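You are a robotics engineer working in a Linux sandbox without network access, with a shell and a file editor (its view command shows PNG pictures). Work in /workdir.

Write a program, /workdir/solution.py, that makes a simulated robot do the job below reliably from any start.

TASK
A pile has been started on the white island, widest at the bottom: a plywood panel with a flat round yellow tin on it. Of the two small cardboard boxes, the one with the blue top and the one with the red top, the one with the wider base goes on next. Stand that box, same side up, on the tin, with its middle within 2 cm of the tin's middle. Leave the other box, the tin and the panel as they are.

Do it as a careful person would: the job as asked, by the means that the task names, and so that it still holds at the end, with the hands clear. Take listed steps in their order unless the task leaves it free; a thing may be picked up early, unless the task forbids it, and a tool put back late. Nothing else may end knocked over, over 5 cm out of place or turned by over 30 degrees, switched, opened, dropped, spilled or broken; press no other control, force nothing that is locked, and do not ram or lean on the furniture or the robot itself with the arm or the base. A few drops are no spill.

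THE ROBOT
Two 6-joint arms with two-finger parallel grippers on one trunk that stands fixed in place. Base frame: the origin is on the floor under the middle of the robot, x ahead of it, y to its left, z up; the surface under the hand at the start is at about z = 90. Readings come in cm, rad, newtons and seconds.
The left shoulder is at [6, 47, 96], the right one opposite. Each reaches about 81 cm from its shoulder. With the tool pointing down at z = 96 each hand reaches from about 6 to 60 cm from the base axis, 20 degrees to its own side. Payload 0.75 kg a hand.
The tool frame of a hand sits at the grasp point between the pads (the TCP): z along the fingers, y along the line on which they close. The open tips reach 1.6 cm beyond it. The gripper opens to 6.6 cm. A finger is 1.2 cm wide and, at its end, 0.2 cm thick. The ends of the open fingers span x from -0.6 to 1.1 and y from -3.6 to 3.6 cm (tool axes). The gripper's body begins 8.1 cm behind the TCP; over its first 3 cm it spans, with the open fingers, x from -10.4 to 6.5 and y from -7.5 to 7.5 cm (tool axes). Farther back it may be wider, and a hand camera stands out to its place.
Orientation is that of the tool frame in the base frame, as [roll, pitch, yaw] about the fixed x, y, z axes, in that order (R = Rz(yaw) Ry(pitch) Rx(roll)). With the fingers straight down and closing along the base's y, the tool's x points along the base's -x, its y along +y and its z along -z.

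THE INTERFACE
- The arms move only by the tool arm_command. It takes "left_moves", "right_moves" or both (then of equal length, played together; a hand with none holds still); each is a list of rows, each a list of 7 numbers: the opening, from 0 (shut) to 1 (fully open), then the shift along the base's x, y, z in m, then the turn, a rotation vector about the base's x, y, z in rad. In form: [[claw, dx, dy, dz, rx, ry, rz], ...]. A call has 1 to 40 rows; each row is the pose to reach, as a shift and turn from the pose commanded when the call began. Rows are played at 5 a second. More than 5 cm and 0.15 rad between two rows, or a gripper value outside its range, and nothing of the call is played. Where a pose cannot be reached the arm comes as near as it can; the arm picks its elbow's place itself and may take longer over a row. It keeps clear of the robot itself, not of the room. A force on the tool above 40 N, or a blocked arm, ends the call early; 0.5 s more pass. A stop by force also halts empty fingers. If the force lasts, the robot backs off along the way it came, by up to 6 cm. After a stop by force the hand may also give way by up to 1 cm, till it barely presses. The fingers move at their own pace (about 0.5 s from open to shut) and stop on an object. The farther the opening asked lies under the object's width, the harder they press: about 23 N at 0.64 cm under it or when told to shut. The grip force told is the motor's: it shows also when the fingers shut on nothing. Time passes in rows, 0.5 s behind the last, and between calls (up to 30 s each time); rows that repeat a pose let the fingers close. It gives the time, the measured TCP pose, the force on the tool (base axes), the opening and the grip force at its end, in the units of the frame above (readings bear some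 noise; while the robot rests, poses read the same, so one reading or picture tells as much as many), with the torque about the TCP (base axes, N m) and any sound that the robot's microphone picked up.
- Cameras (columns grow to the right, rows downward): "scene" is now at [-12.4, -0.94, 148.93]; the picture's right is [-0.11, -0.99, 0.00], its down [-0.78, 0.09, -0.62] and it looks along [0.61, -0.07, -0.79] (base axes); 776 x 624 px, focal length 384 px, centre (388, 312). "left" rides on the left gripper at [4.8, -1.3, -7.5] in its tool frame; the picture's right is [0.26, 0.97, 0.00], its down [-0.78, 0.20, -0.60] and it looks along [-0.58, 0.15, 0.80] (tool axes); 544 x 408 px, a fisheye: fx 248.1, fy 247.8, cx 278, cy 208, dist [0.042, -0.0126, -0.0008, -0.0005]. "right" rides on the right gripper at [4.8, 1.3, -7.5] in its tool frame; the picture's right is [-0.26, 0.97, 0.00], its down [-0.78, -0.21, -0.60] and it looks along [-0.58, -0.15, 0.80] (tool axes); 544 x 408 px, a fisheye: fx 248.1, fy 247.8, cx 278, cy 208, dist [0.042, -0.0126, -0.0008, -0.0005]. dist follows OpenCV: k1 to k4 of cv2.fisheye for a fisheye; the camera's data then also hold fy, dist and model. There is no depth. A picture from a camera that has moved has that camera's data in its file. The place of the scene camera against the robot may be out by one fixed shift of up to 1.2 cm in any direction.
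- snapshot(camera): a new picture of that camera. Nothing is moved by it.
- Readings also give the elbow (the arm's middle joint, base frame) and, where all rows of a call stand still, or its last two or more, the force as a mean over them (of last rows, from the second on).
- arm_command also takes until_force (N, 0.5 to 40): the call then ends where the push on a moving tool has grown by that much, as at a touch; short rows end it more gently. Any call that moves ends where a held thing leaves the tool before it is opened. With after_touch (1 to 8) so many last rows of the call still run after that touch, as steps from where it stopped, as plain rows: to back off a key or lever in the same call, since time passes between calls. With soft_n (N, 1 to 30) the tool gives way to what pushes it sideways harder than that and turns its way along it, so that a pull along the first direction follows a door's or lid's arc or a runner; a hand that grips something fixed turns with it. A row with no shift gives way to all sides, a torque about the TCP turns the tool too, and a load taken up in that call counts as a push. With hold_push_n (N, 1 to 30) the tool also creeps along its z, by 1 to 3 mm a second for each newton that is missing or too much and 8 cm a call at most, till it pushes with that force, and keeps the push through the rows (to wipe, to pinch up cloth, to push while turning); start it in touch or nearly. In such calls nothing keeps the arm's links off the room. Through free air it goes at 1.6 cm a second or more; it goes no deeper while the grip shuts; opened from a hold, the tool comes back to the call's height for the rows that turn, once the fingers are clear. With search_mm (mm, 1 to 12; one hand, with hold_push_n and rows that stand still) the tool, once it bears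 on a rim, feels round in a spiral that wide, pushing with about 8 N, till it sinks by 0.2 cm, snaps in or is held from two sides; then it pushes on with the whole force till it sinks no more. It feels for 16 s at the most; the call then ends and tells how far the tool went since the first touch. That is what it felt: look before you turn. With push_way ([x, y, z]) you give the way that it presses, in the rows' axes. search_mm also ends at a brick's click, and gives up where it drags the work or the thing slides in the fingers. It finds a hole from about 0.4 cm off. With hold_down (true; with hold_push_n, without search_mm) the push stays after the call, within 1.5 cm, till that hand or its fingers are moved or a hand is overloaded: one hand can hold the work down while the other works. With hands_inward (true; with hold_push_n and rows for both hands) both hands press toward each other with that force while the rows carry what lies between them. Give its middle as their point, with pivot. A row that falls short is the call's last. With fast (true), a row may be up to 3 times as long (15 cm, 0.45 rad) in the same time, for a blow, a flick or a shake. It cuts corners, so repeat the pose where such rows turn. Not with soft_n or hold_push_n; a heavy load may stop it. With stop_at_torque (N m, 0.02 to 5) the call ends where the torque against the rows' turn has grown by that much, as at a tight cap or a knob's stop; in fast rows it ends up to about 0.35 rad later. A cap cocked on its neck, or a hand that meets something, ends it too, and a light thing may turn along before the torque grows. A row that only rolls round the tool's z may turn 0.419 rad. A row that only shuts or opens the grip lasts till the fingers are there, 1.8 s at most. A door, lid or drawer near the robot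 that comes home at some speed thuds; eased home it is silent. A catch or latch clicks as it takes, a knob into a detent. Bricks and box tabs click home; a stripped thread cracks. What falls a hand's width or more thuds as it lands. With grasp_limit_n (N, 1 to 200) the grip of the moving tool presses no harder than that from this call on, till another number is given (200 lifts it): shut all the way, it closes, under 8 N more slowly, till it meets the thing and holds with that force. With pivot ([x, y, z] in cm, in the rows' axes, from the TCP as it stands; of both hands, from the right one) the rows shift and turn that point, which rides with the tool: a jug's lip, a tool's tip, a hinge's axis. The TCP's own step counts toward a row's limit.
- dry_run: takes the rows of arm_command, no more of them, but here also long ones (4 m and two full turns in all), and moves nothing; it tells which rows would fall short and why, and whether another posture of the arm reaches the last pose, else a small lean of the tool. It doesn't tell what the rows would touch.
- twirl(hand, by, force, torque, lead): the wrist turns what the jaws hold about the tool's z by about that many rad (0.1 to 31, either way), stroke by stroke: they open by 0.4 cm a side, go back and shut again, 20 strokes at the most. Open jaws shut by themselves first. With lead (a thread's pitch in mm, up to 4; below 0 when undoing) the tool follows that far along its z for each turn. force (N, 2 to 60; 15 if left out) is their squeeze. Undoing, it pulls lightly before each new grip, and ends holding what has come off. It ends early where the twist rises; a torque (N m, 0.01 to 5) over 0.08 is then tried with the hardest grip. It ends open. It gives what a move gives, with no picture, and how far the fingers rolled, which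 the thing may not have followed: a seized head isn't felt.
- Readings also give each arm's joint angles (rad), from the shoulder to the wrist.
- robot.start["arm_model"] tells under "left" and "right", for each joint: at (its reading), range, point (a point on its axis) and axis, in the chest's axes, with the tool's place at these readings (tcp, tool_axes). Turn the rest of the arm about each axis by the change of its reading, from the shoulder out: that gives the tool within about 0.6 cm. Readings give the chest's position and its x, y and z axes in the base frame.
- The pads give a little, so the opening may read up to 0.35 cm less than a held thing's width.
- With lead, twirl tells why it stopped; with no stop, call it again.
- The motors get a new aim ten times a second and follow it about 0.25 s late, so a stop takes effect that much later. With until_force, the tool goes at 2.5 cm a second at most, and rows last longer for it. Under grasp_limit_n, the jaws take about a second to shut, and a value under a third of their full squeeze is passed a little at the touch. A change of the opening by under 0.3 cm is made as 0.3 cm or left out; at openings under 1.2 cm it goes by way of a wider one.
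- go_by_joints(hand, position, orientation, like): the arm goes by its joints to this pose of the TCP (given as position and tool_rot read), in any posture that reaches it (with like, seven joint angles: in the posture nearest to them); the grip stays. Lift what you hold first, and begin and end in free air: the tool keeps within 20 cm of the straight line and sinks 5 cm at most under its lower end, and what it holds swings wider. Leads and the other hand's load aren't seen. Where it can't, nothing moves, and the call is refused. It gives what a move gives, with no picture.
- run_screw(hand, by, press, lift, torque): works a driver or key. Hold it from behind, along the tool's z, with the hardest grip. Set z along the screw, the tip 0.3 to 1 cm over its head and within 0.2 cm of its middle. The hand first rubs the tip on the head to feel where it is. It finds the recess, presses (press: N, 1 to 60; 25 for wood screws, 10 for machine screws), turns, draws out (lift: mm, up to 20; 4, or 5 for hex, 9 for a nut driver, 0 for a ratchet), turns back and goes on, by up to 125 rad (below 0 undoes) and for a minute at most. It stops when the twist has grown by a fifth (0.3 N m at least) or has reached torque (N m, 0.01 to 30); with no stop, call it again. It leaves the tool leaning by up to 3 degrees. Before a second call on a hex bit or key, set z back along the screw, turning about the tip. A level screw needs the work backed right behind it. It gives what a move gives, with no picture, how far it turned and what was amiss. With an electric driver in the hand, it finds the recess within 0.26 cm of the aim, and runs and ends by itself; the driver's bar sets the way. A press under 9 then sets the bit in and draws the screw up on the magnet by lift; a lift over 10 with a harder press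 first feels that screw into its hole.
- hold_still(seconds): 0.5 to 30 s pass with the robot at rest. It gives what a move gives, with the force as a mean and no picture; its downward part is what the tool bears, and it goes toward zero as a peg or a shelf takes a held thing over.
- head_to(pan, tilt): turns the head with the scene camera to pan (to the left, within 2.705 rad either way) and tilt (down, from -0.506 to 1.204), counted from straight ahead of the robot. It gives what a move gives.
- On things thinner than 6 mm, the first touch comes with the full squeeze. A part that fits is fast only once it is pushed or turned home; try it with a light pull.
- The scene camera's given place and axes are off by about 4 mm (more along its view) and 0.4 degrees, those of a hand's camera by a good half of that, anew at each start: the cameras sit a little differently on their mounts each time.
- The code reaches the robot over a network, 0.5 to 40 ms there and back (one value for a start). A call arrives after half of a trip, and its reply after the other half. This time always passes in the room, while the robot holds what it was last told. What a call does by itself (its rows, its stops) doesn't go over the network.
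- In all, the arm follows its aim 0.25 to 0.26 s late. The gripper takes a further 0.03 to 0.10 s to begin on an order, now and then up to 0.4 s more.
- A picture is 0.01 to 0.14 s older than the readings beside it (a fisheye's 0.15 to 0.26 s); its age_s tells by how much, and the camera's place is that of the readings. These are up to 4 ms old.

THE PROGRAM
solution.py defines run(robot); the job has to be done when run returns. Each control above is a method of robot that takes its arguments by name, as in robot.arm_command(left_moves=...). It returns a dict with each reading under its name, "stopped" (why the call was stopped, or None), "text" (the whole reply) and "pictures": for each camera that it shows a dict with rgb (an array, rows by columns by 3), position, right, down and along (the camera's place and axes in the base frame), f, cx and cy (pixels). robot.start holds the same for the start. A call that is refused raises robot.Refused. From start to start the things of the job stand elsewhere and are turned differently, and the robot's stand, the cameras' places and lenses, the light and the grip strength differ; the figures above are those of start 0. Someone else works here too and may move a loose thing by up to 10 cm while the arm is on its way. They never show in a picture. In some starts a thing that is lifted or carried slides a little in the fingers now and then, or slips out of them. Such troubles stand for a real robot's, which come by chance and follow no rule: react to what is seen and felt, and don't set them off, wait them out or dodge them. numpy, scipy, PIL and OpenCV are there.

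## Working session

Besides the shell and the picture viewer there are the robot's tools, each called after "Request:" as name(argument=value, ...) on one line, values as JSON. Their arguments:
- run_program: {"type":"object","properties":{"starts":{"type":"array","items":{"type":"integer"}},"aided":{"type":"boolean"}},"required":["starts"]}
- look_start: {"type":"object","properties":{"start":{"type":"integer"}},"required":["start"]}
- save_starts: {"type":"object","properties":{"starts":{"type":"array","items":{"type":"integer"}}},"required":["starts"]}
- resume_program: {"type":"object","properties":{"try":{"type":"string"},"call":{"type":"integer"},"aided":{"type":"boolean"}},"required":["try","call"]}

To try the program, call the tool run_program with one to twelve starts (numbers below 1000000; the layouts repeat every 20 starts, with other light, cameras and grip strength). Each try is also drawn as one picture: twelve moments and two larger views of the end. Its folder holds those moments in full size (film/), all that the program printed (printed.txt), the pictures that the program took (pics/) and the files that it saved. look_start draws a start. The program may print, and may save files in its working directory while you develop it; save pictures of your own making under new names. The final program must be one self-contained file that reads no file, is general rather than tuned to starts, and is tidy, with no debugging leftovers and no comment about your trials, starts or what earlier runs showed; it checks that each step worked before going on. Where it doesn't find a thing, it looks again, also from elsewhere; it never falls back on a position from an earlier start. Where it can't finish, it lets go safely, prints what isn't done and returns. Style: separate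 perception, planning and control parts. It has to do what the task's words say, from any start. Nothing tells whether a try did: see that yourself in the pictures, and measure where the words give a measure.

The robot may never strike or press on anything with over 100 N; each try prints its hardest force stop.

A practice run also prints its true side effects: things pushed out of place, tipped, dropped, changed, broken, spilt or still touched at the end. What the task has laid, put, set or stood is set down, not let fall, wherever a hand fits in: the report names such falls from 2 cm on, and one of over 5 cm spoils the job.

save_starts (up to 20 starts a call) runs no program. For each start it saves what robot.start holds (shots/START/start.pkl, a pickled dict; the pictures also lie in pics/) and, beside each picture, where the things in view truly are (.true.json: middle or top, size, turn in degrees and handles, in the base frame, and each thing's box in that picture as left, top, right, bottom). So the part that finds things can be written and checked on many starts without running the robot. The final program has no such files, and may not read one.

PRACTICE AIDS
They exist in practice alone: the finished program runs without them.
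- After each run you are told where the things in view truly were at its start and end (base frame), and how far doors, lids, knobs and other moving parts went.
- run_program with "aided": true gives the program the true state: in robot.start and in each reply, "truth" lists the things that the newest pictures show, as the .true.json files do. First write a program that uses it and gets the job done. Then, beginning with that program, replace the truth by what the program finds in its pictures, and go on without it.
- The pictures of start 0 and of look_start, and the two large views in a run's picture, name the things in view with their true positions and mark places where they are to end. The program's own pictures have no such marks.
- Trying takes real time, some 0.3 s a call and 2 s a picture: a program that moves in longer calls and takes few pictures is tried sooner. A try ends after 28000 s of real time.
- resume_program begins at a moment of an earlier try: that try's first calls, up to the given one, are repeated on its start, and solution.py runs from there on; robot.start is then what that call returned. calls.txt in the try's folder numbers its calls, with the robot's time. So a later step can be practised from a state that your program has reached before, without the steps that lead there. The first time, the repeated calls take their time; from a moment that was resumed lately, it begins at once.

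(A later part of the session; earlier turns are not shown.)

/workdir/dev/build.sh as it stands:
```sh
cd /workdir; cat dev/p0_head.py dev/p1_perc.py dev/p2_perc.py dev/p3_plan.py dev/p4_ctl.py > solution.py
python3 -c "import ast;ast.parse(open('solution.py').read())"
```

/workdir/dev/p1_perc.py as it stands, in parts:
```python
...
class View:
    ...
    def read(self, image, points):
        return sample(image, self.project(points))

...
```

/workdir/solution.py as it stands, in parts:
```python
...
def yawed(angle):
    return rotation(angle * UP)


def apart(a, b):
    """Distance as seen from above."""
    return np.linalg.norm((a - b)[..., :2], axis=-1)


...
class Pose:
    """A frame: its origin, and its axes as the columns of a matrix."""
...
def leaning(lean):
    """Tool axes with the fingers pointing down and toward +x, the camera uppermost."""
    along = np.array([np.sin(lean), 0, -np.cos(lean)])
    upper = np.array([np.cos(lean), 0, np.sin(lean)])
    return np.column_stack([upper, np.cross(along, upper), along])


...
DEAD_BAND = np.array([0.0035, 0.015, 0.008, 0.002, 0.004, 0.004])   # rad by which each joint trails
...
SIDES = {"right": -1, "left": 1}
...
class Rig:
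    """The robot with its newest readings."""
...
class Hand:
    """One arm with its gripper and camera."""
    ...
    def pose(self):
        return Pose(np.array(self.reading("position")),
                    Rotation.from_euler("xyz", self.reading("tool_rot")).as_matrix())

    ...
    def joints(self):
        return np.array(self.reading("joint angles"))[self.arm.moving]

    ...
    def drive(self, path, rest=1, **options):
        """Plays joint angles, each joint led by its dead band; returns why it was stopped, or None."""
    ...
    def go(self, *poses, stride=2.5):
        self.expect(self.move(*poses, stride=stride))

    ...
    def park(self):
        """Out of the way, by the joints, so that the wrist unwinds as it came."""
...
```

Request:
run_program(starts=[20,21,22,23,24,25,26,27,28,29,30,31], aided=true)

```text
start 20: the program ran to its end; ended at 51 s after 46 calls; force stops 0; side effects: none; picture: runs/007_start20/film.png
truly, at the start (base frame, cm): 16 mm screw box middle [15.0, -11.7, 92.5], turned -45.0 degrees; wax tin middle [24.7, 8.5, 92.2], turned -135.0 degrees; staple gun lever middle [45.9, -21.0, 103.0], turned to -0.0 degrees (shut 0.0, open 22.0); plywood back middle [24.7, 8.5, 90.6], turned -43.0 degrees; staple gun middle [44.9, -20.1, 95.5], turned -132.0 degrees; moisture meter switch middle [33.1, 21.8, 94.1], turned to 0.0 degrees (shut 0.0, open 90.0); moisture meter middle [35.9, 19.3, 91.4], turned -132.0 degrees; plywood cleat middle [37.8, -3.9, 90.9], turned -138.0 degrees; cover cap box middle [5.7, 0.0, 94.2], turned -135.0 degrees; clamp carton middle [51.1, 31.8, 95.5], turned -60.0 degrees; oak rail middle [64.0, -39.2, 90.9], turned -47.0 degrees
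truly, at the end (base frame, cm): 16 mm screw box middle [24.7, 8.6, 95.6], turned -90.0 degrees; wax tin middle [24.8, 8.5, 92.2], turned -135.0 degrees; moisture meter switch middle [33.1, 21.8, 94.1], turned to 0.0 degrees (shut 0.0, open 90.0); staple gun lever middle [45.9, -21.0, 103.0], turned to -0.0 degrees (shut 0.0, open 22.0); moisture meter middle [35.9, 19.3, 91.4], turned -132.0 degrees; staple gun middle [44.9, -20.1, 95.5], turned -132.0 degrees; plywood back middle [24.7, 8.5, 90.6], turned -43.0 degrees; clamp carton middle [51.1, 31.8, 95.5], turned -60.0 degrees; cover cap box middle [5.7, 0.0, 94.2], turned -135.0 degrees
truly, parts that move: staple gun lever turns from 0 (shut) to 22 (open) degrees: -0 at the start, -0 to -0 on the way, -0 at the end; moisture meter switch turns from 0 (shut) to 90 (open) degrees: 0 at the start, 0 to 0 on the way, 0 at the end
The blue box has the wider base: 8.4 x 6.0 cm against 7.0 x 4.6 cm.
The box slid 0.7 cm in the fingers.
Done: the box stands on the tin, 0.1 cm from its middle.

start 21: the program ran to its end; ended at 52 s after 48 calls; force stops 0; side effects: none; picture: runs/007_start21/film.png
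truly, at the start (base frame, cm): 16 mm screw box middle [17.9, -22.4, 92.5], turned -45.0 degrees; wax tin middle [28.3, 4.9, 92.2], turned -135.0 degrees; staple gun lever middle [49.4, -24.6, 103.0], turned to -0.0 degrees (shut 0.0, open 22.0); plywood back middle [28.3, 4.9, 90.6], turned -43.0 degrees; moisture meter switch middle [36.7, 18.3, 94.1], turned to 0.0 degrees (shut 0.0, open 90.0); staple gun middle [48.4, -23.7, 95.5], turned -132.0 degrees; moisture meter middle [39.4, 15.8, 91.4], turned -132.0 degrees; plywood cleat middle [41.4, -7.4, 90.9], turned -138.0 degrees; cover cap box middle [9.2, -3.5, 94.2], turned -135.0 degrees; clamp carton middle [54.6, 28.2, 95.5], turned -60.0 degrees; oak rail middle [67.5, -42.8, 90.9], turned -47.0 degrees
truly, at the end (base frame, cm): 16 mm screw box middle [27.9, 5.1, 95.6], turned -87.0 degrees; wax tin middle [28.3, 5.0, 92.2], turned -135.0 degrees; moisture meter switch middle [36.7, 18.3, 94.1], turned to 0.0 degrees (shut 0.0, open 90.0); staple gun lever middle [49.4, -24.6, 103.0], turned to -0.0 degrees (shut 0.0, open 22.0); moisture meter middle [39.4, 15.8, 91.4], turned -132.0 degrees; staple gun middle [48.4, -23.7, 95.5], turned -132.0 degrees; cover cap box middle [9.2, -3.5, 94.2], turned -135.0 degrees; plywood back middle [28.3, 5.0, 90.6], turned -43.0 degrees; clamp carton middle [54.6, 28.2, 95.5], turned -60.0 degrees; plywood cleat middle [41.4, -7.4, 90.9], turned -138.0 degrees
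truly, parts that move: staple gun lever turns from 0 (shut) to 22 (open) degrees: -0 at the start, -0 to -0 on the way, -0 at the end; moisture meter switch turns from 0 (shut) to 90 (open) degrees: 0 at the start, 0 to 0 on the way, 0 at the end
The blue box has the wider base: 8.7 x 6.1 cm against 7.2 x 4.7 cm.
Done: the box stands on the tin, 0.4 cm from its middle.

start 22: the program ran to its end; ended at 48 s after 44 calls; force stops 0; side effects: none; picture: runs/007_start22/film.png
truly, at the start (base frame, cm): 16 mm screw box middle [18.8, -10.3, 92.5], turned -45.0 degrees; wax tin middle [24.7, 15.6, 92.2], turned -135.0 degrees; staple gun lever middle [45.9, -13.9, 103.0], turned to -0.0 degrees (shut 0.0, open 22.0); moisture meter switch middle [33.1, 28.9, 94.1], turned to 0.0 degrees (shut 0.0, open 90.0); staple gun middle [44.9, -13.0, 95.5], turned -132.0 degrees; plywood cleat middle [37.8, 3.2, 90.9], turned -138.0 degrees; plywood back middle [24.7, 15.6, 90.6], turned -43.0 degrees; moisture meter middle [35.9, 26.4, 91.4], turned -132.0 degrees; cover cap box middle [5.7, 7.1, 94.2], turned -135.0 degrees; clamp carton middle [51.1, 38.8, 95.5], turned -60.0 degrees
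truly, at the end (base frame, cm): 16 mm screw box middle [24.6, 15.3, 95.6], turned -92.0 degrees; wax tin middle [24.8, 15.6, 92.2], turned -135.0 degrees; moisture meter switch middle [33.1, 28.9, 94.1], turned to 0.0 degrees (shut 0.0, open 90.0); moisture meter middle [35.9, 26.4, 91.4], turned -132.0 degrees; plywood back middle [24.7, 15.6, 90.6], turned -43.0 degrees; staple gun lever middle [45.9, -13.9, 103.0], turned to -0.0 degrees (shut 0.0, open 22.0); clamp carton middle [51.1, 38.8, 95.5], turned -60.0 degrees; cover cap box middle [5.7, 7.1, 94.2], turned -135.0 degrees; staple gun middle [44.9, -13.0, 95.5], turned -132.0 degrees
truly, parts that move: staple gun lever turns from 0 (shut) to 22 (open) degrees: -0 at the start, -0 to -0 on the way, -0 at the end; moisture meter switch turns from 0 (shut) to 90 (open) degrees: 0 at the start, 0 to 0 on the way, 0 at the end
The blue box has the wider base: 8.6 x 6.1 cm against 7.3 x 4.6 cm.
Done: the box stands on the tin, 0.3 cm from its middle.

start 23: the program ran to its end; ended at 58 s after 55 calls; force stops 0; side effects: none; picture: runs/007_start23/film.png
truly, at the start (base frame, cm): 16 mm screw box middle [6.9, -12.1, 92.5], turned -45.0 degrees; wax tin middle [28.3, 12.0, 92.2], turned -135.0 degrees; moisture meter switch middle [36.7, 25.3, 94.1], turned to 0.0 degrees (shut 0.0, open 90.0); plywood back middle [28.3, 12.0, 90.6], turned -43.0 degrees; moisture meter middle [39.4, 22.8, 91.4], turned -132.0 degrees; staple gun lever middle [49.4, -17.5, 103.0], turned to -0.0 degrees (shut 0.0, open 22.0); staple gun middle [48.4, -16.6, 95.5], turned -132.0 degrees; plywood cleat middle [41.4, -0.3, 90.9], turned -138.0 degrees; cover cap box middle [9.2, 3.5,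 94.2], turned -135.0 degrees; clamp carton middle [54.6, 35.3, 95.5], turned -60.0 degrees
truly, at the end (base frame, cm): 16 mm screw box middle [27.9, 11.9, 95.6], turned -90.0 degrees; wax tin middle [28.3, 12.0, 92.2], turned -135.0 degrees; moisture meter switch middle [36.7, 25.3, 94.1], turned to 0.0 degrees (shut 0.0, open 90.0); moisture meter middle [39.4, 22.8, 91.4], turned -132.0 degrees; plywood back middle [28.3, 12.0, 90.6], turned -43.0 degrees; staple gun lever middle [49.4, -17.5, 103.0], turned to -0.0 degrees (shut 0.0, open 22.0); cover cap box middle [9.2, 3.5, 94.2], turned -135.0 degrees; clamp carton middle [54.6, 35.3, 95.5], turned -60.0 degrees; staple gun middle [48.4, -16.6, 95.5], turned -132.0 degrees
truly, parts that move: moisture meter switch turns from 0 (shut) to 90 (open) degrees: 0 at the start, 0 to 0 on the way, 0 at the end; staple gun lever turns from 0 (shut) to 22 (open) degrees: -0 at the start, -0 to -0 on the way, -0 at the end
The blue box has the wider base: 8.6 x 6.1 cm against 7.2 x 4.6 cm.
The box slid 0.4 cm in the fingers.
Done: the box stands on the tin, 0.5 cm from its middle.

start 24: the program ran to its end; ended at 68 s after 57 calls; force stops 0; side effects: none; picture: runs/007_start24/film.png
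truly, at the start (base frame, cm): 16 mm screw box middle [12.4, -10.7, 92.5], turned -45.0 degrees; wax tin middle [24.7, 8.5, 92.2], turned -135.0 degrees; plywood back middle [24.7, 8.5, 90.6], turned -43.0 degrees; moisture meter switch middle [33.1, 21.8, 94.1], turned to 0.0 degrees (shut 0.0, open 90.0); moisture meter middle [35.9, 19.3, 91.4], turned -132.0 degrees; staple gun lever middle [45.9, -21.0, 103.0], turned to -0.0 degrees (shut 0.0, open 22.0); plywood cleat middle [37.8, -3.9, 90.9], turned -138.0 degrees; staple gun middle [44.9, -20.1, 95.5], turned -132.0 degrees; cover cap box middle [5.7, 0.0, 94.2], turned -135.0 degrees; clamp carton middle [51.1, 31.8, 95.5], turned -60.0 degrees
truly, at the end (base frame, cm): 16 mm screw box middle [25.1, 8.6, 95.6], turned -88.0 degrees; wax tin middle [24.8, 8.5, 92.2], turned -135.0 degrees; moisture meter switch middle [33.1, 21.8, 94.1], turned to 0.0 degrees (shut 0.0, open 90.0); staple gun lever middle [45.9, -21.0, 103.0], turned to -0.0 degrees (shut 0.0, open 22.0); moisture meter middle [35.9, 19.3, 91.4], turned -132.0 degrees; staple gun middle [44.9, -20.1, 95.5], turned -132.0 degrees; plywood back middle [24.7, 8.5, 90.6], turned -43.0 degrees; clamp carton middle [51.1, 31.8, 95.5], turned -60.0 degrees; cover cap box middle [5.7, 0.0, 94.2], turned -135.0 degrees
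truly, parts that move: moisture meter switch turns from 0 (shut) to 90 (open) degrees: 0 at the start, 0 to 0 on the way, 0 at the end; staple gun lever turns from 0 (shut) to 22 (open) degrees: -0 at the start, -0 to -0 on the way, -0 at the end
The blue box has the wider base: 8.3 x 5.9 cm against 6.9 x 4.5 cm.
Setback: the box is not where it was seen.
Done: the box stands on the tin, 0.2 cm from its middle.

start 25: the program ran to its end; ended at 62 s after 54 calls; force stops 0; side effects: none; picture: runs/007_start25/film.png
truly, at the start (base frame, cm): 16 mm screw box middle [13.9, -10.2, 92.5], turned -45.0 degrees; wax tin middle [31.8, 8.5, 92.2], turned -135.0 degrees; plywood back middle [31.8, 8.5, 90.6], turned -43.0 degrees; moisture meter switch middle [40.2, 21.8, 94.1], turned to 0.0 degrees (shut 0.0, open 90.0); staple gun lever middle [52.9, -21.0, 103.0], turned to -0.0 degrees (shut 0.0, open 22.0); cover cap box middle [12.7, 0.0, 94.2], turned -135.0 degrees; staple gun middle [51.9, -20.1, 95.5], turned -132.0 degrees; moisture meter middle [43.0, 19.3, 91.4], turned -132.0 degrees; plywood cleat middle [44.9, -3.9, 90.9], turned -138.0 degrees; clamp carton middle [58.1, 31.8, 95.5], turned -60.0 degrees
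truly, at the end (base frame, cm): 16 mm screw box middle [31.9, 8.3, 95.6], turned -87.0 degrees; wax tin middle [31.8, 8.5, 92.2], turned -135.0 degrees; moisture meter switch middle [40.2, 21.8, 94.1], turned to 0.0 degrees (shut 0.0, open 90.0); moisture meter middle [43.0, 19.3, 91.4], turned -132.0 degrees; staple gun lever middle [52.9, -21.0, 103.0], turned to -0.0 degrees (shut 0.0, open 22.0); plywood back middle [31.8, 8.5, 90.6], turned -43.0 degrees; staple gun middle [51.9, -20.1, 95.5], turned -132.0 degrees; cover cap box middle [12.7, 0.0, 94.2], turned -135.0 degrees
truly, parts that move: moisture meter switch turns from 0 (shut) to 90 (open) degrees: 0 at the start, 0 to 0 on the way, 0 at the end; staple gun lever turns from 0 (shut) to 22 (open) degrees: -0 at the start, -0 to -0 on the way, -0 at the end
The blue box has the wider base: 8.6 x 6.1 cm against 7.2 x 4.6 cm.
Setback: the box is not where it was seen.
Done: the box stands on the tin, 0.3 cm from its middle.

start 26: the program ran to its end; ended at 49 s after 45 calls; force stops 0; side effects: none; picture: runs/007_start26/film.png
truly, at the start (base frame, cm): 16 mm screw box middle [13.1, -16.2, 92.5], turned -45.0 degrees; wax tin middle [24.7, 8.5, 92.2], turned -135.0 degrees; staple gun lever middle [45.9, -21.0, 103.0], turned to -0.0 degrees (shut 0.0, open 22.0); plywood back middle [24.7, 8.5, 90.6], turned -43.0 degrees; staple gun middle [44.9, -20.1, 95.5], turned -132.0 degrees; moisture meter switch middle [33.1, 21.8, 94.1], turned to 0.0 degrees (shut 0.0, open 90.0); moisture meter middle [35.9, 19.3, 91.4], turned -132.0 degrees; plywood cleat middle [37.8, -3.9, 90.9], turned -138.0 degrees; cover cap box middle [5.7, 0.0, 94.2], turned -135.0 degrees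; clamp carton middle [51.1, 31.8, 95.5], turned -60.0 degrees; oak rail middle [64.0, -39.2, 90.9], turned -47.0 degrees
truly, at the end (base frame, cm): 16 mm screw box middle [25.2, 8.5, 95.6], turned -88.0 degrees; wax tin middle [24.7, 8.5, 92.2], turned -135.0 degrees; moisture meter switch middle [33.1, 21.8, 94.1], turned to 0.0 degrees (shut 0.0, open 90.0); staple gun lever middle [45.9, -21.0, 103.0], turned to -0.0 degrees (shut 0.0, open 22.0); moisture meter middle [35.9, 19.3, 91.4], turned -132.0 degrees; staple gun middle [44.9, -20.1, 95.5], turned -132.0 degrees; plywood back middle [24.7, 8.5, 90.6], turned -43.0 degrees; clamp carton middle [51.1, 31.8, 95.5], turned -60.0 degrees; cover cap box middle [5.7, 0.0, 94.2], turned -135.0 degrees
truly, parts that move: staple gun lever turns from 0 (shut) to 22 (open) degrees: -0 at the start, -0 to -0 on the way, -0 at the end; moisture meter switch turns from 0 (shut) to 90 (open) degrees: 0 at the start, 0 to 0 on the way, 0 at the end
The blue box has the wider base: 8.6 x 6.1 cm against 7.1 x 4.6 cm.
Done: the box stands on the tin, 0.6 cm from its middle.

start 27: the program ran to its end; ended at 51 s after 45 calls; force stops 0; side effects: none; picture: runs/007_start27/film.png
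truly, at the start (base frame, cm): 16 mm screw box middle [20.3, -7.6, 92.5], turned -45.0 degrees; wax tin middle [31.8, 8.5, 92.2], turned -135.0 degrees; cover cap box middle [12.7, 0.0, 94.2], turned -135.0 degrees; plywood back middle [31.8, 8.5, 90.6], turned -43.0 degrees; moisture meter switch middle [40.2, 21.8, 94.1], turned to 0.0 degrees (shut 0.0, open 90.0); plywood cleat middle [44.9, -3.9, 90.9], turned -138.0 degrees; moisture meter middle [43.0, 19.3, 91.4], turned -132.0 degrees; staple gun lever middle [52.9, -21.0, 103.0], turned to -0.0 degrees (shut 0.0, open 22.0); staple gun middle [51.9, -20.1, 95.5], turned -132.0 degrees; clamp carton middle [58.1, 31.8, 95.5], turned -60.0 degrees
truly, at the end (base frame, cm): 16 mm screw box middle [31.9, 8.6, 95.6], turned -92.0 degrees; wax tin middle [31.8, 8.5, 92.2], turned -135.0 degrees; moisture meter switch middle [40.2, 21.8, 94.1], turned to 0.0 degrees (shut 0.0, open 90.0); moisture meter middle [43.0, 19.3, 91.4], turned -132.0 degrees; staple gun lever middle [52.9, -21.0, 103.0], turned to -0.0 degrees (shut 0.0, open 22.0); plywood back middle [31.8, 8.5, 90.6], turned -43.0 degrees; staple gun middle [51.9, -20.1, 95.5], turned -132.0 degrees; cover cap box middle [12.7, 0.0, 94.2], turned -135.0 degrees
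truly, parts that move: moisture meter switch turns from 0 (shut) to 90 (open) degrees: 0 at the start, 0 to 0 on the way, 0 at the end; staple gun lever turns from 0 (shut) to 22 (open) degrees: -0 at the start, -0 to -0 on the way, -0 at the end
The blue box has the wider base: 8.4 x 6.0 cm against 7.1 x 4.6 cm.
Done: the box stands on the tin, 0.1 cm from its middle.

start 28: the program ran to its end; ended at 50 s after 44 calls; force stops 0; side effects: none; picture: runs/007_start28/film.png
truly, at the start (base frame, cm): 16 mm screw box middle [24.7, -6.8, 92.5], turned -45.0 degrees; wax tin middle [24.7, 15.6, 92.2], turned -135.0 degrees; moisture meter switch middle [33.1, 28.9, 94.1], turned to 0.0 degrees (shut 0.0, open 90.0); staple gun lever middle [45.9, -14.0, 103.0], turned to -0.0 degrees (shut 0.0, open 22.0); plywood back middle [24.7, 15.6, 90.6], turned -43.0 degrees; moisture meter middle [35.9, 26.4, 91.4], turned -132.0 degrees; staple gun middle [44.9, -13.1, 95.5], turned -132.0 degrees; plywood cleat middle [37.8, 3.2, 90.9], turned -138.0 degrees; cover cap box middle [5.7, 7.1, 94.2], turned -135.0 degrees; clamp carton middle [51.1, 38.8, 95.5], turned -60.0 degrees; cordless drill middle [72.1, 7.0, 99.6], turned 41.0 degrees; drill trigger middle [72.8, 6.2, 101.8], slid to -0.0 (shut 0.0, open 1.2)
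truly, at the end (base frame, cm): 16 mm screw box middle [25.1, 15.6, 95.6], turned -89.0 degrees; wax tin middle [24.7, 15.6, 92.2], turned -135.0 degrees; moisture meter switch middle [33.1, 28.9, 94.1], turned to 0.0 degrees (shut 0.0, open 90.0); moisture meter middle [35.9, 26.4, 91.4], turned -132.0 degrees; plywood back middle [24.7, 15.6, 90.6], turned -43.0 degrees; staple gun lever middle [45.9, -14.0, 103.0], turned to -0.0 degrees (shut 0.0, open 22.0); clamp carton middle [51.1, 38.8, 95.5], turned -60.0 degrees; cover cap box middle [5.7, 7.1, 94.2], turned -135.0 degrees; staple gun middle [44.9, -13.1, 95.5], turned -132.0 degrees
truly, parts that move: moisture meter switch turns from 0 (shut) to 90 (open) degrees: 0 at the start, 0 to 0 on the way, 0 at the end; staple gun lever turns from 0 (shut) to 22 (open) degrees: -0 at the start, -0 to -0 on the way, -0 at the end; drill trigger slides from 0 (shut) to 12 (open) mm: -0 at the start, -0 to -0 on the way, -0 at the end
The blue box has the wider base: 8.6 x 6.1 cm against 7.1 x 4.6 cm.
Done: the box stands on the tin, 0.5 cm from its middle.

start 29: the program ran to its end; ended at 62 s after 54 calls; force stops 0; side effects: none; picture: runs/007_start29/film.png
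truly, at the start (base frame, cm): 16 mm screw box middle [18.2, -7.9, 92.5], turned -45.0 degrees; wax tin middle [24.7, 15.6, 92.2], turned -135.0 degrees; moisture meter switch middle [33.1, 28.9, 94.1], turned to 0.0 degrees (shut 0.0, open 90.0); plywood back middle [24.7, 15.6, 90.6], turned -43.0 degrees; staple gun lever middle [45.9, -14.0, 103.0], turned to -0.0 degrees (shut 0.0, open 22.0); moisture meter middle [35.9, 26.4, 91.4], turned -132.0 degrees; plywood cleat middle [37.8, 3.2, 90.9], turned -138.0 degrees; staple gun middle [44.9, -13.1, 95.5], turned -132.0 degrees; cover cap box middle [5.7, 7.1, 94.2], turned -135.0 degrees; clamp carton middle [51.1, 38.8, 95.5], turned -60.0 degrees; cordless drill middle [72.1, 7.0, 99.6], turned 41.0 degrees; drill trigger middle [72.8, 6.2, 101.8], slid to -0.0 (shut 0.0, open 1.2)
truly, at the end (base frame, cm): 16 mm screw box middle [24.0, 15.2, 95.6], turned -97.0 degrees; wax tin middle [24.7, 15.6, 92.2], turned -135.0 degrees; moisture meter switch middle [33.1, 28.9, 94.1], turned to 0.0 degrees (shut 0.0, open 90.0); moisture meter middle [35.9, 26.4, 91.4], turned -132.0 degrees; plywood back middle [24.7, 15.6, 90.6], turned -43.0 degrees; staple gun lever middle [45.9, -14.0, 103.0], turned to -0.0 degrees (shut 0.0, open 22.0); clamp carton middle [51.1, 38.8, 95.5], turned -60.0 degrees; cover cap box middle [5.7, 7.1, 94.2], turned -135.0 degrees; staple gun middle [44.9, -13.1, 95.5], turned -132.0 degrees
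truly, parts that move: moisture meter switch turns from 0 (shut) to 90 (open) degrees: 0 at the start, 0 to 0 on the way, 0 at the end; staple gun lever turns from 0 (shut) to 22 (open) degrees: -0 at the start, -0 to -0 on the way, -0 at the end; drill trigger slides from 0 (shut) to 12 (open) mm: -0 at the start, -0 to -0 on the way, -0 at the end
The blue box has the wider base: 8.4 x 6.0 cm against 7.1 x 4.5 cm.
Setback: the box is not where it was seen.
Done: the box stands on the tin, 0.9 cm from its middle.

start 30: the program ran to its end; ended at 56 s after 55 calls; force stops 0; side effects: none; picture: runs/007_start30/film.png
truly, at the start (base frame, cm): 16 mm screw box middle [20.2, -16.0, 92.5], turned -45.0 degrees; wax tin middle [28.3, 4.9, 92.2], turned -135.0 degrees; staple gun lever middle [49.4, -24.6, 103.0], turned to -0.0 degrees (shut 0.0, open 22.0); plywood back middle [28.3, 4.9, 90.6], turned -43.0 degrees; staple gun middle [48.4, -23.7, 95.5], turned -132.0 degrees; moisture meter switch middle [36.7, 18.3, 94.1], turned to 0.0 degrees (shut 0.0, open 90.0); moisture meter middle [39.4, 15.8, 91.4], turned -132.0 degrees; cover cap box middle [9.2, -3.5, 94.2], turned -135.0 degrees; plywood cleat middle [41.4, -7.4, 90.9], turned -138.0 degrees; clamp carton middle [54.6, 28.2, 95.5], turned -60.0 degrees; oak rail middle [67.5, -42.8, 90.9], turned -47.0 degrees
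truly, at the end (base frame, cm): 16 mm screw box middle [28.3, 5.0, 95.6], turned -72.0 degrees; wax tin middle [28.3, 5.0, 92.2], turned -135.0 degrees; moisture meter switch middle [36.7, 18.3, 94.1], turned to 0.0 degrees (shut 0.0, open 90.0); staple gun lever middle [49.4, -24.6, 103.0], turned to -0.0 degrees (shut 0.0, open 22.0); moisture meter middle [39.4, 15.8, 91.4], turned -132.0 degrees; staple gun middle [48.4, -23.7, 95.5], turned -132.0 degrees; plywood back middle [28.3, 5.0, 90.6], turned -43.0 degrees; cover cap box middle [9.2, -3.5, 94.2], turned -135.0 degrees; clamp carton middle [54.6, 28.2, 95.5], turned -60.0 degrees; plywood cleat middle [41.4, -7.4, 90.9], turned -138.0 degrees
truly, parts that move: staple gun lever turns from 0 (shut) to 22 (open) degrees: -0 at the start, -0 to -0 on the way, -0 at the end; moisture meter switch turns from 0 (shut) to 90 (open) degrees: 0 at the start, 0 to 0 on the way, 0 at the end; drill trigger slides from 0 (shut) to 12 (open) mm: -0 at the start, -0 to -0 on the way, -0 at the end
The blue box has the wider base: 8.3 x 5.9 cm against 7.0 x 4.4 cm.
The box slid 0.6 cm in the fingers.
Done: the box stands on the tin, 0.1 cm from its middle.

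start 31: the program ran to its end; ended at 54 s after 50 calls; force stops 0; side effects: none; picture: runs/007_start31/film.png
truly, at the start (base frame, cm): 16 mm screw box middle [13.6, -17.3, 92.5], turned -45.0 degrees; wax tin middle [31.8, 8.5, 92.2], turned -135.0 degrees; plywood back middle [31.8, 8.5, 90.6], turned -43.0 degrees; cover cap box middle [12.7, 0.0, 94.2], turned -135.0 degrees; plywood cleat middle [44.9, -3.9, 90.9], turned -138.0 degrees; staple gun lever middle [52.9, -21.0, 103.0], turned to -0.0 degrees (shut 0.0, open 22.0); moisture meter switch middle [40.2, 21.8, 94.1], turned to 0.0 degrees (shut 0.0, open 90.0); moisture meter middle [43.0, 19.3, 91.4], turned -132.0 degrees; staple gun middle [51.9, -20.1, 95.5], turned -132.0 degrees; clamp carton middle [58.1, 31.8, 95.5], turned -60.0 degrees
truly, at the end (base frame, cm): 16 mm screw box middle [31.4, 8.5, 95.6], turned -93.0 degrees; wax tin middle [31.8, 8.5, 92.2], turned -135.0 degrees; moisture meter switch middle [40.2, 21.8, 94.1], turned to 0.0 degrees (shut 0.0, open 90.0); moisture meter middle [43.0, 19.3, 91.4], turned -132.0 degrees; staple gun lever middle [52.9, -21.0, 103.0], turned to -0.0 degrees (shut 0.0, open 22.0); plywood back middle [31.8, 8.5, 90.6], turned -43.0 degrees; staple gun middle [51.9, -20.1, 95.5], turned -132.0 degrees; cover cap box middle [12.7, 0.0, 94.2], turned -135.0 degrees
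truly, parts that move: staple gun lever turns from 0 (shut) to 22 (open) degrees: -0 at the start, -0 to -0 on the way, -0 at the end; moisture meter switch turns from 0 (shut) to 90 (open) degrees: 0 at the start, 0 to 0 on the way, 0 at the end
The blue box has the wider base: 8.4 x 6.0 cm against 7.0 x 4.5 cm.
Done: the box stands on the tin, 0.5 cm from its middle.
```

```bash
cd /workdir && cat > dev/stat.py <<'EOF'
import sys,re,glob
for d in sorted(glob.glob(f'runs/{sys.argv[1]}_*')):
    L=open(d+'/debug.txt').read().splitlines()
    F=max(sum(float(x)**2 for x in m.group(1).split(','))**.5 for l in L for m in [re.search(r' F \[(.*?)\]',l)] if m)
    out=[]; tr=None; ns=0; ac=[]
    for l in L:
        if 'truth' in l: tr=l
        if l.startswith('sight'):
            ns+=1; a=[float(x) for x in l.split()[1:4]]
            if a[2]<2.9: ac.append(abs(a[1]))
        if l.startswith('plan'): out.append(' '.join(l[5:].split()))
        if l.startswith('miss'):
            z=re.search(r'\[([\d.]+), [\d.]+\]$',tr or '')
            out.append('z%s%s'%(z.group(1) if z else '', '(blind)' if 'None' in l else ''))
        if l.startswith('touched'): out.append(l[8:])
        if l.startswith('SETBACK'): out.append('SB:'+l[8:40])
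        if 'stopped' in l and l.startswith('move'): out.append('STOP:'+l.split('):')[-1][:25])
    print(d[9:],'F%.0f'%F,'n%d'%ns,'ac%.2f'%max(ac,default=0),*out,sep=' | ')
EOF
python3 dev/stat.py 007; tail -22 runs/007_start29/debug.txt | cut -c1-170
```

```text
start20 | F26 | n7 | ac0.14 | right [134.92 32. 89.92] cost 3.3 z 98.8 | z94.6 | True gap -0.30 | z93.1
start21 | F26 | n6 | ac0.10 | right [134.95 32. 89.95] cost 3.8 z 98.9 | z95.2 | True gap -0.47 | z93.1
start22 | F30 | n7 | ac0.12 | right [135.36 42. 90.36] cost 6.5 z 98.8 | z94.6 | True gap 0.15 | z93.1
start23 | F29 | n7 | ac0.07 | right [135.17 42. 90.17] cost 6.2 z 99.1 | z93.9 | True gap 0.91 | z93.1 | True gap 0.94 | z93.1
start24 | F22 | n10 | ac0.10 | right [135.33 32. 90.33] cost 3.3 z 99.0 | SB:the box is not where it was seen | right [136.82 32. 91.82] cost 3.4 z 99.0 | z94.7 | True gap 0.15 | z93.1
start25 | F29 | n9 | ac0.19 | right [135.29 37. 90.29] cost 9.5 z 98.8 | SB:the box is not where it was seen | right [135.38 37. 90.38] cost 4.9 z 98.8 | z95.1 | True gap 0.01 | z93.3
start26 | F27 | n6 | ac0.06 | right [135.18 32. 90.18] cost 3.9 z 98.7 | z94.8 | True gap 0.25 | z93.1
start27 | F22 | n6 | ac0.12 | right [135.13 37. 90.13] cost 4.2 z 99.1 | z95.2 | True gap -0.32 | z93.1
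start28 | F36 | n7 | ac0.08 | right [135. 32. 90.] cost 22.3 z 98.8 | z94.6 | True gap 0.36 | z93.1
start29 | F27 | n9 | ac0.15 | right [135.62 42. 90.62] cost 5.8 z 98.9 | SB:the box is not where it was seen | right [134.68 42. 89.68] cost 5.3 z 98.9 | z95.7 | True gap 0.49 | z94.4
start30 | F28 | n6 | ac0.11 | right [135.17 32. 90.17] cost 2.9 z 98.8 | z95.1 | True gap 0.07 | z93.1
start31 | F25 | n7 | ac0.13 | right [135.33 37. 90.33] cost 5.0 z 98.9 | z95.5 | True gap -0.63 | z93.1
   truth [23.8, 16.4, 98.8] -92.0 7 [95.7, 101.9]
hold [-0.02  0.   -0.  ] [0.17 0.07 0.01]
   truth [23.8, 16.4, 98.8] -92.0 7 [95.7, 101.9]
   truth [23.8, 16.4, 98.8] -92.0 7 [95.7, 101.9]
miss arm [ 24.61  16.4  100.15] scene [ 24.84  17.7  100.15] tin [24.69 16.32 93.2 ]
move right 3 at [24.75 13.   98.86] err [ 0.01  0.08 -1.18] dq [  2.  21.  -7. -15.   8.  18.] F [10.9, 24.7, -2.4] w 5.91 11.8 t 45.0 
move right 3 at [24.84 12.81 98.25] err [ 0.02 -0.2  -0.08] dq [ -3.  -5.  11.  11.  -2. -17.] F [5.1, 13.9, 0.7] w 5.91 12.2 t 46.2 
move right 4 at [24.56 13.06 98.32] err [-0.18  0.07  0.67] dq [  3. -10.   1.   1.  -3.   5.] F [1.3, 0.7, 0.5] w 5.91 12.1 t 47.5 
move right 4 at [24.92 13.02 98.35] err [0.19 0.01 0.63] dq [-2. -8. -3. -3. -2. -3.] F [-7.9, -17.7, -4.9] w 5.91 12.1 t 48.8 
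move right 2 at [24.9  13.16 98.71] err [-0.02  0.13  0.35] dq [  0.   0. -10.   2.   7.  -2.] F [-4.1, -11.2, -5.5] w 5.91 12.3 t 49.7 
   truth [23.7, 15.2, 97.5] -92.0 6 [94.4, 100.5]
hold [-0.  0.  0.] [ 0.32 -0.18  0.1 ]
touched True gap 0.49
   truth [23.7, 15.2, 97.5] -92.0 6 [94.4, 100.5]
miss arm [24.6  15.22 98.79] scene [24.94 16.59 98.3 ] tin [24.69 16.32 93.2 ]
move right 5 at [25.03 13.22 98.8 ] err [0.13 0.04 0.19] dq [ 0. -2.  0. -6. -7.  7.] F [1.6, -0.6, -0.8] w 6.6 0.0 t 51.4 
move right 6 at [ 25.1   13.47 104.29] err [0.04 0.29 0.45] dq [ -1.   5. -18.   9.   3.  -0.] F [-0.1, -0.1, -9.3] w 6.6 0.1 t 53.1 
move right 5 at [ 24.34  10.8  112.31] err [0.21 0.35 0.35] dq [  1.  16. -35. -11.  14.  11.] F [0.0, 0.9, -8.8] w 6.6 0.0 t 54.6 
move right 30 at [ 19.82 -35.46 118.92] err [-0.16 -0.44  1.9 ] dq [-44.  36. -93.  32.  95. -41.] F [6.3, 7.0, 8.8] w 6.6 0.0 t 61.2 
   truth [24.0, 15.2, 95.6] -97.0 0 [93.1, 98.1]
found [array([ 20.44,  14.41, 102.9 ,   7.62,   5.27]), array([ 5.56,  7.62, 98.1 ,  7.12,  4.5 ])] Tin(top=array([24.69, 16.32, 93.2 ]), radius=np.float64(4.033608281567
survey [23.88 15.88 98.3 ] yaw 84 [8.43 6.04 5.1 ] other [ 5.56  7.62 98.1 ] tin [24.69 16.32 93.2 ] True
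```

```bash
cd /workdir && cat > dev/exp_fric2.py <<'EOF'

def run(robot):
    np.set_printoptions(precision=1, suppress=True, linewidth=200)
    rig = Rig(robot)
    hands = {s: Hand(rig, s) for s in SIDES}
    for h in hands.values():
        h.park()
    hand = hands["right"]
    out = open("fric.txt", "w")
    for x, y, yaw in ((8, -22, 135), (15, -12, 135), (22, -3, 120), (26, 6, 90), (25, 12, 90)):
        hand.go(Pose(np.array([x, y, 106.0]), yawed(np.radians(yaw)) @ leaning(np.radians(37))))
        q0 = hand.joints
        res = []
        for j in range(6):
            errs = []
            for s in (1, -1, 1, -1):
                tgt = hand.joints.copy()
                tgt[j] = q0[j] + s * (0.03 if j < 3 else 0.04)
                hand.drive(np.linspace(hand.joints, tgt, 4)[1:])
                errs.append(s * (tgt[j] - hand.joints[j]))
            res.append(1000 * (DEAD_BAND[j] + np.mean(errs[1:]) / 2))
        print(x, y, 'reach %.0f' % apart(hand.pose.at, hand.arm.shoulder), np.round(q0, 2).tolist(), np.array(res), file=out)
DEBUG = lambda *a: None
EOF
sh dev/build.sh && cat dev/exp_fric2.py >> solution.py
```

```text
(no output)
```

Request:
run_program(starts=[29,23,21], aided=true)

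```text
start 29: the program ran to its end; ended at 175 s after 127 calls; force stops 0; side effects: none; picture: runs/008_start29/film.png
truly, at the start (base frame, cm): 16 mm screw box middle [18.2, -7.9, 92.5], turned -45.0 degrees; wax tin middle [24.7, 15.6, 92.2], turned -135.0 degrees; moisture meter switch middle [33.1, 28.9, 94.1], turned to 0.0 degrees (shut 0.0, open 90.0); plywood back middle [24.7, 15.6, 90.6], turned -43.0 degrees; staple gun lever middle [45.9, -14.0, 103.0], turned to -0.0 degrees (shut 0.0, open 22.0); moisture meter middle [35.9, 26.4, 91.4], turned -132.0 degrees; plywood cleat middle [37.8, 3.2, 90.9], turned -138.0 degrees; staple gun middle [44.9, -13.1, 95.5], turned -132.0 degrees; cover cap box middle [5.7, 7.1, 94.2], turned -135.0 degrees; clamp carton middle [51.1, 38.8, 95.5], turned -60.0 degrees; cordless drill middle [72.1, 7.0, 99.6], turned 41.0 degrees; drill trigger middle [72.8, 6.2, 101.8], slid to -0.0 (shut 0.0, open 1.2)
truly, at the end (base frame, cm): 16 mm screw box middle [18.2, -7.9, 92.5], turned -45.0 degrees; wax tin middle [24.7, 15.6, 92.2], turned -135.0 degrees; plywood back middle [24.7, 15.6, 90.6], turned -43.0 degrees; moisture meter switch middle [33.1, 28.9, 94.1], turned to 0.0 degrees (shut 0.0, open 90.0); plywood cleat middle [37.8, 3.2, 90.9], turned -138.0 degrees; moisture meter middle [35.9, 26.4, 91.4], turned -132.0 degrees; cover cap box middle [5.7, 7.1, 94.2], turned -135.0 degrees; staple gun middle [44.9, -13.1, 95.5], turned -132.0 degrees; staple gun lever middle [45.9, -14.0, 103.0], turned to -0.0 degrees (shut 0.0, open 22.0); clamp carton middle [51.1, 38.8, 95.5], turned -60.0 degrees
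truly, parts that move: moisture meter switch turns from 0 (shut) to 90 (open) degrees: 0 at the start, 0 to 0 on the way, 0 at the end; staple gun lever turns from 0 (shut) to 22 (open) degrees: -0 at the start, -0 to -0 on the way, -0 at the end; drill trigger slides from 0 (shut) to 12 (open) mm: -0 at the start, -0 to -0 on the way, -0 at the end

start 23: the program ran to its end; ended at 178 s after 127 calls; force stops 0; side effects: none; picture: runs/008_start23/film.png
truly, at the start (base frame, cm): 16 mm screw box middle [6.9, -12.1, 92.5], turned -45.0 degrees; wax tin middle [28.3, 12.0, 92.2], turned -135.0 degrees; moisture meter switch middle [36.7, 25.3, 94.1], turned to 0.0 degrees (shut 0.0, open 90.0); plywood back middle [28.3, 12.0, 90.6], turned -43.0 degrees; moisture meter middle [39.4, 22.8, 91.4], turned -132.0 degrees; staple gun lever middle [49.4, -17.5, 103.0], turned to -0.0 degrees (shut 0.0, open 22.0); staple gun middle [48.4, -16.6, 95.5], turned -132.0 degrees; plywood cleat middle [41.4, -0.3, 90.9], turned -138.0 degrees; cover cap box middle [9.2, 3.5, 94.2], turned -135.0 degrees; clamp carton middle [54.6, 35.3, 95.5], turned -60.0 degrees
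truly, at the end (base frame, cm): 16 mm screw box middle [6.9, -12.1, 92.5], turned -45.0 degrees; wax tin middle [28.3, 12.0, 92.2], turned -135.0 degrees; plywood back middle [28.3, 12.0, 90.6], turned -43.0 degrees; moisture meter switch middle [36.7, 25.3, 94.1], turned to 0.0 degrees (shut 0.0, open 90.0); moisture meter middle [39.4, 22.8, 91.4], turned -132.0 degrees; plywood cleat middle [41.4, -0.3, 90.9], turned -138.0 degrees; cover cap box middle [9.2, 3.5, 94.2], turned -135.0 degrees; staple gun middle [48.4, -16.6, 95.5], turned -132.0 degrees; staple gun lever middle [49.4, -17.5, 103.0], turned to -0.0 degrees (shut 0.0, open 22.0); clamp carton middle [54.6, 35.3, 95.5], turned -60.0 degrees
truly, parts that move: moisture meter switch turns from 0 (shut) to 90 (open) degrees: 0 at the start, 0 to 0 on the way, 0 at the end; staple gun lever turns from 0 (shut) to 22 (open) degrees: -0 at the start, -0 to -0 on the way, -0 at the end

start 21: the program ran to its end; ended at 175 s after 127 calls; force stops 0; side effects: none; picture: runs/008_start21/film.png
truly, at the start (base frame, cm): 16 mm screw box middle [17.9, -22.4, 92.5], turned -45.0 degrees; wax tin middle [28.3, 4.9, 92.2], turned -135.0 degrees; staple gun lever middle [49.4, -24.6, 103.0], turned to -0.0 degrees (shut 0.0, open 22.0); plywood back middle [28.3, 4.9, 90.6], turned -43.0 degrees; moisture meter switch middle [36.7, 18.3, 94.1], turned to 0.0 degrees (shut 0.0, open 90.0); staple gun middle [48.4, -23.7, 95.5], turned -132.0 degrees; moisture meter middle [39.4, 15.8, 91.4], turned -132.0 degrees; plywood cleat middle [41.4, -7.4, 90.9], turned -138.0 degrees; cover cap box middle [9.2, -3.5, 94.2], turned -135.0 degrees; clamp carton middle [54.6, 28.2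, 95.5], turned -60.0 degrees; oak rail middle [67.5, -42.8, 90.9], turned -47.0 degrees
truly, at the end (base frame, cm): 16 mm screw box middle [17.9, -22.4, 92.5], turned -45.0 degrees; wax tin middle [28.3, 4.9, 92.2], turned -135.0 degrees; moisture meter switch middle [36.7, 18.3, 94.1], turned to 0.0 degrees (shut 0.0, open 90.0); plywood back middle [28.3, 4.9, 90.6], turned -43.0 degrees; moisture meter middle [39.4, 15.8, 91.4], turned -132.0 degrees; cover cap box middle [9.2, -3.5, 94.2], turned -135.0 degrees; plywood cleat middle [41.4, -7.4, 90.9], turned -138.0 degrees; clamp carton middle [54.6, 28.2, 95.5], turned -60.0 degrees; staple gun middle [48.4, -23.7, 95.5], turned -132.0 degrees; staple gun lever middle [49.4, -24.6, 103.0], turned to -0.0 degrees (shut 0.0, open 22.0)
truly, parts that move: staple gun lever turns from 0 (shut) to 22 (open) degrees: -0 at the start, -0 to -0 on the way, -0 at the end; moisture meter switch turns from 0 (shut) to 90 (open) degrees: 0 at the start, 0 to 0 on the way, 0 at the end
```

```bash
cd /workdir && cat runs/008_*/fric.txt; grep -n "" runs/007_start29/calls.txt | tail -24
```

```text
8 -22 reach 26 [1.02, -0.54, 2.2, 0.62, 1.36, 1.71] [ 4.7 11.3  7.8  4.7  5.2  2.3]
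15 -12 reach 37 [1.0, -0.11, 1.87, 0.66, 1.32, 1.64] [ 3.7 16.2  5.3  1.3  5.3  2.8]
22 -3 reach 48 [0.99, 0.16, 1.54, 0.62, 1.21, 1.89] [ 2.5 20.2  5.8  3.8  2.8  5. ]
26 6 reach 57 [1.12, 0.34, 1.26, 0.33, 0.98, 2.57] [ 4.8 22.3  3.3  4.8  2.  -0.3]
25 12 reach 63 [1.19, 0.56, 0.92, 0.26, 1.08, 2.71] [ 3.2 24.7 -7.   4.2  6.5  1.3]
8 -22 reach 25 [1.01, -0.55, 2.21, 0.63, 1.36, 1.7] [ 2.2 11.8  6.7  1.   4.3  2.8]
15 -12 reach 37 [0.99, -0.11, 1.86, 0.65, 1.33, 1.64] [ 2.8 17.2  7.   5.   5.2  2.8]
22 -3 reach 48 [0.99, 0.15, 1.54, 0.62, 1.22, 1.89] [ 2.8 17.3  7.5  5.5  3.   1.5]
26 6 reach 58 [1.13, 0.34, 1.27, 0.32, 0.98, 2.59] [ 2.5 19.8  2.   4.   6.2  5.3]
25 12 reach 63 [1.19, 0.56, 0.91, 0.25, 1.09, 2.72] [ 3.2 20.5  1.3  4.  10.3  2.8]
8 -22 reach 26 [1.02, -0.54, 2.2, 0.64, 1.36, 1.71] [ 3.8 13.2  8.   5.2  5.2  6.2]
15 -12 reach 37 [1.0, -0.11, 1.86, 0.65, 1.33, 1.64] [ 2.  16.2  7.5  2.8  4.8  3.3]
22 -3 reach 48 [1.0, 0.16, 1.53, 0.61, 1.21, 1.89] [ 1.8 19.   9.3 -0.   3.   3. ]
26 6 reach 57 [1.12, 0.34, 1.27, 0.32, 0.98, 2.59] [ 2.5 20.8  6.7  5.7  7.2  0.3]
25 12 reach 63 [1.19, 0.56, 0.91, 0.25, 1.1, 2.72] [ 2.8 27.3 -1.   4.2  3.5  4.5]
31:31 37.9 s snapshot
32:32 39.4 s arm_command
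33:33 39.4 s snapshot
34:34 39.5 s snapshot
35:35 41.3 s arm_command
36:36 41.3 s snapshot
37:37 41.4 s snapshot
38:38 43.6 s arm_command
39:39 43.6 s snapshot
40:40 43.7 s snapshot
41:41 43.8 s snapshot
42:42 45.0 s arm_command
43:43 46.2 s arm_command
44:44 47.5 s arm_command
45:45 48.8 s arm_command
46:46 49.7 s arm_command
47:47 49.7 s snapshot
48:48 49.8 s snapshot
49:49 51.4 s arm_command
50:50 53.1 s arm_command
51:51 54.6 s arm_command
52:52 61.2 s arm_command
53:53 62.2 s head_to
54:54 62.2 s snapshot
```

```bash
cd /workdir && ls runs | tail -5 && cat > dev/exp_push.py <<'EOF'

def run(robot):
    np.set_printoptions(precision=2, suppress=True, linewidth=200)
    def show(tag, r):
        t = [t for t in robot.snapshot(camera="scene").get("truth", []) if "screw" in t["name"] or "wax" in t["name"]]
        print(tag, r["clock"], r["right_position"], r["right_wrist_force"], r["right_gripper_width"], r["stopped"], [(k["centre"], k["tilt"], k["foot_top_z"]) for k in t])
    show("start", {**robot.start, "stopped": None})
    still = [[0.0, 0, 0, 0, 0, 0, 0]]
    for k, n in enumerate((5, 5, 5, 5, 5, 5)):
        r = robot.arm_command(right_moves=still * n, hold_push_n=4, push_way=[0, 0, -1])
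        show("push%d" % k, r)
    print(r["text"])
    show("still", robot.arm_command(right_moves=still * 3))
    show("open", robot.arm_command(right_moves=[[1.0, 0, 0, 0, 0, 0, 0]] * 5))
EOF
sh dev/build.sh && cat dev/exp_push.py >> solution.py
```

```text
007_start30
007_start31
008_start21
008_start23
008_start29
```

Request:
resume_program(try="007_start29", call=42, aided=true)

```text
start 29: the program ran to its end; ended at 58 s after 17 calls; force stops 0; side effects: none; picture: runs/009_start29/film.png
truly, at the start (base frame, cm): 16 mm screw box middle [18.2, -7.9, 92.5], turned -45.0 degrees; wax tin middle [24.7, 15.6, 92.2], turned -135.0 degrees; moisture meter switch middle [33.1, 28.9, 94.1], turned to 0.0 degrees (shut 0.0, open 90.0); plywood back middle [24.7, 15.6, 90.6], turned -43.0 degrees; staple gun lever middle [45.9, -14.0, 103.0], turned to -0.0 degrees (shut 0.0, open 22.0); moisture meter middle [35.9, 26.4, 91.4], turned -132.0 degrees; plywood cleat middle [37.8, 3.2, 90.9], turned -138.0 degrees; staple gun middle [44.9, -13.1, 95.5], turned -132.0 degrees; cover cap box middle [5.7, 7.1, 94.2], turned -135.0 degrees; clamp carton middle [51.1, 38.8, 95.5], turned -60.0 degrees; cordless drill middle [72.1, 7.0, 99.6], turned 41.0 degrees; drill trigger middle [72.8, 6.2, 101.8], slid to -0.0 (shut 0.0, open 1.2)
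truly, at the end (base frame, cm): 16 mm screw box middle [23.6, 15.0, 95.6], turned -93.0 degrees; wax tin middle [24.8, 15.6, 92.2], turned -135.0 degrees; plywood back middle [24.7, 15.6, 90.6], turned -43.0 degrees; moisture meter switch middle [33.1, 28.9, 94.1], turned to 0.0 degrees (shut 0.0, open 90.0); moisture meter middle [35.9, 26.4, 91.4], turned -132.0 degrees; plywood cleat middle [37.8, 3.2, 90.9], turned -138.0 degrees; cover cap box middle [5.7, 7.1, 94.2], turned -135.0 degrees; staple gun middle [44.9, -13.1, 95.5], turned -132.0 degrees; clamp carton middle [51.1, 38.8, 95.5], turned -60.0 degrees; staple gun lever middle [45.9, -14.0, 103.0], turned to -0.0 degrees (shut 0.0, open 22.0)
truly, parts that move: moisture meter switch turns from 0 (shut) to 90 (open) degrees: 0 at the start, 0 to 0 on the way, 0 at the end; staple gun lever turns from 0 (shut) to 22 (open) degrees: -0 at the start, -0 to -0 on the way, -0 at the end; drill trigger slides from 0 (shut) to 12 (open) mm: -0 at the start, -0 to -0 on the way, -0 at the end
start 45.0 [24.77, 12.99, 98.86] [9.5, 25.8, -2.8] 5.91 None [([23.6, 15.0, 97.6], 6, [94.6, 100.6]), ([24.7, 15.6, 92.2], 0, [91.2, 93.1])]
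push0 46.6 [24.76, 12.95, 98.17] [6.7, 20.1, -1.6] 5.91 None [([23.6, 15.0, 96.9], 6, [93.9, 100.0]), ([24.7, 15.6, 92.2], 0, [91.2, 93.1])]
push1 48.1 [24.72, 12.83, 97.39] [5.3, 15.8, 0.3] 5.91 None [([23.5, 14.8, 96.1], 7, [93.1, 99.2]), ([24.7, 15.6, 92.2], 0, [91.2, 93.1])]
push2 49.7 [24.79, 12.97, 97.16] [6.0, 15.4, 4.8] 5.91 None [([23.5, 14.9, 95.9], 5, [93.0, 98.9]), ([24.7, 15.6, 92.2], 0, [91.2, 93.2])]
push3 51.2 [24.81, 13.01, 97.07] [5.6, 13.9, 6.5] 5.91 None [([23.5, 15.0, 95.9], 5, [93.0, 98.7]), ([24.8, 15.6, 92.2], 0, [91.2, 93.2])]
push4 52.8 [24.82, 13.02, 97.06] [4.2, 12.5, 7.3] 5.91 None [([23.5, 15.0, 95.9], 5, [93.1, 98.7]), ([24.8, 15.6, 92.2], 0, [91.2, 93.2])]
push5 54.3 [24.82, 13.02, 97.05] [4.3, 11.6, 7.2] 5.91 None [([23.5, 15.0, 95.9], 4, [93.1, 98.7]), ([24.8, 15.6, 92.2], 0, [91.2, 93.2])]
clock: 54.3
left_position: [19.92, 35.39, 117.43]
left_tool_rot: [-3.14, 0.009, -3.141]
left_wrist_force: [1.3, -0.7, 0.8]
left_mean force: [1.8, -1.58, 0.69]
left_torque: [-0.04, -0.05, 0.02]
left_gripper_width: 6.6
left_grip_force: 0.0
left_joint angles: [0.7, -0.508, 0.0, 1.656, -0.003, 1.986, 0.698]
left_elbow: [-1.21, 53.01, 125.09]
right_position: [24.82, 13.02, 97.05]
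right_tool_rot: [3.056, -0.852, 1.611]
right_wrist_force: [4.3, 11.6, 7.2]
right_mean force: [4.46, 11.6, 7.01]
right_torque: [-0.39, 0.32, 0.22]
right_gripper_width: 5.91
right_grip_force: 11.6
right_joint angles: [1.196, 0.508, 0.0, 1.375, 0.508, 0.478, 2.407]
right_elbow: [13.21, -28.61, 119.29]
right joints allow a turn about the tool's z of: [0.698, -5.411]
chest position: [0.01, -0.01, 95.99]
chest axes: [[1.0, 0.0, 0.0], [0.0, 1.0, 0.0], [0.0, 0.0, 1.0]]
head pan, tilt: [0.002, 1.028]
still 55.4 [24.83, 13.02, 97.05] [3.9, 10.4, 7.5] 5.91 None [([23.5, 15.0, 95.9], 4, [93.1, 98.7]), ([24.8, 15.6, 92.2], 0, [91.2, 93.2])]
open 57.8 [24.82, 13.01, 97.06] [-0.7, 2.0, -0.3] 6.6 None [([23.6, 15.0, 95.6], 0, [93.1, 98.1]), ([24.8, 15.6, 92.2], 0, [91.2, 93.1])]
```

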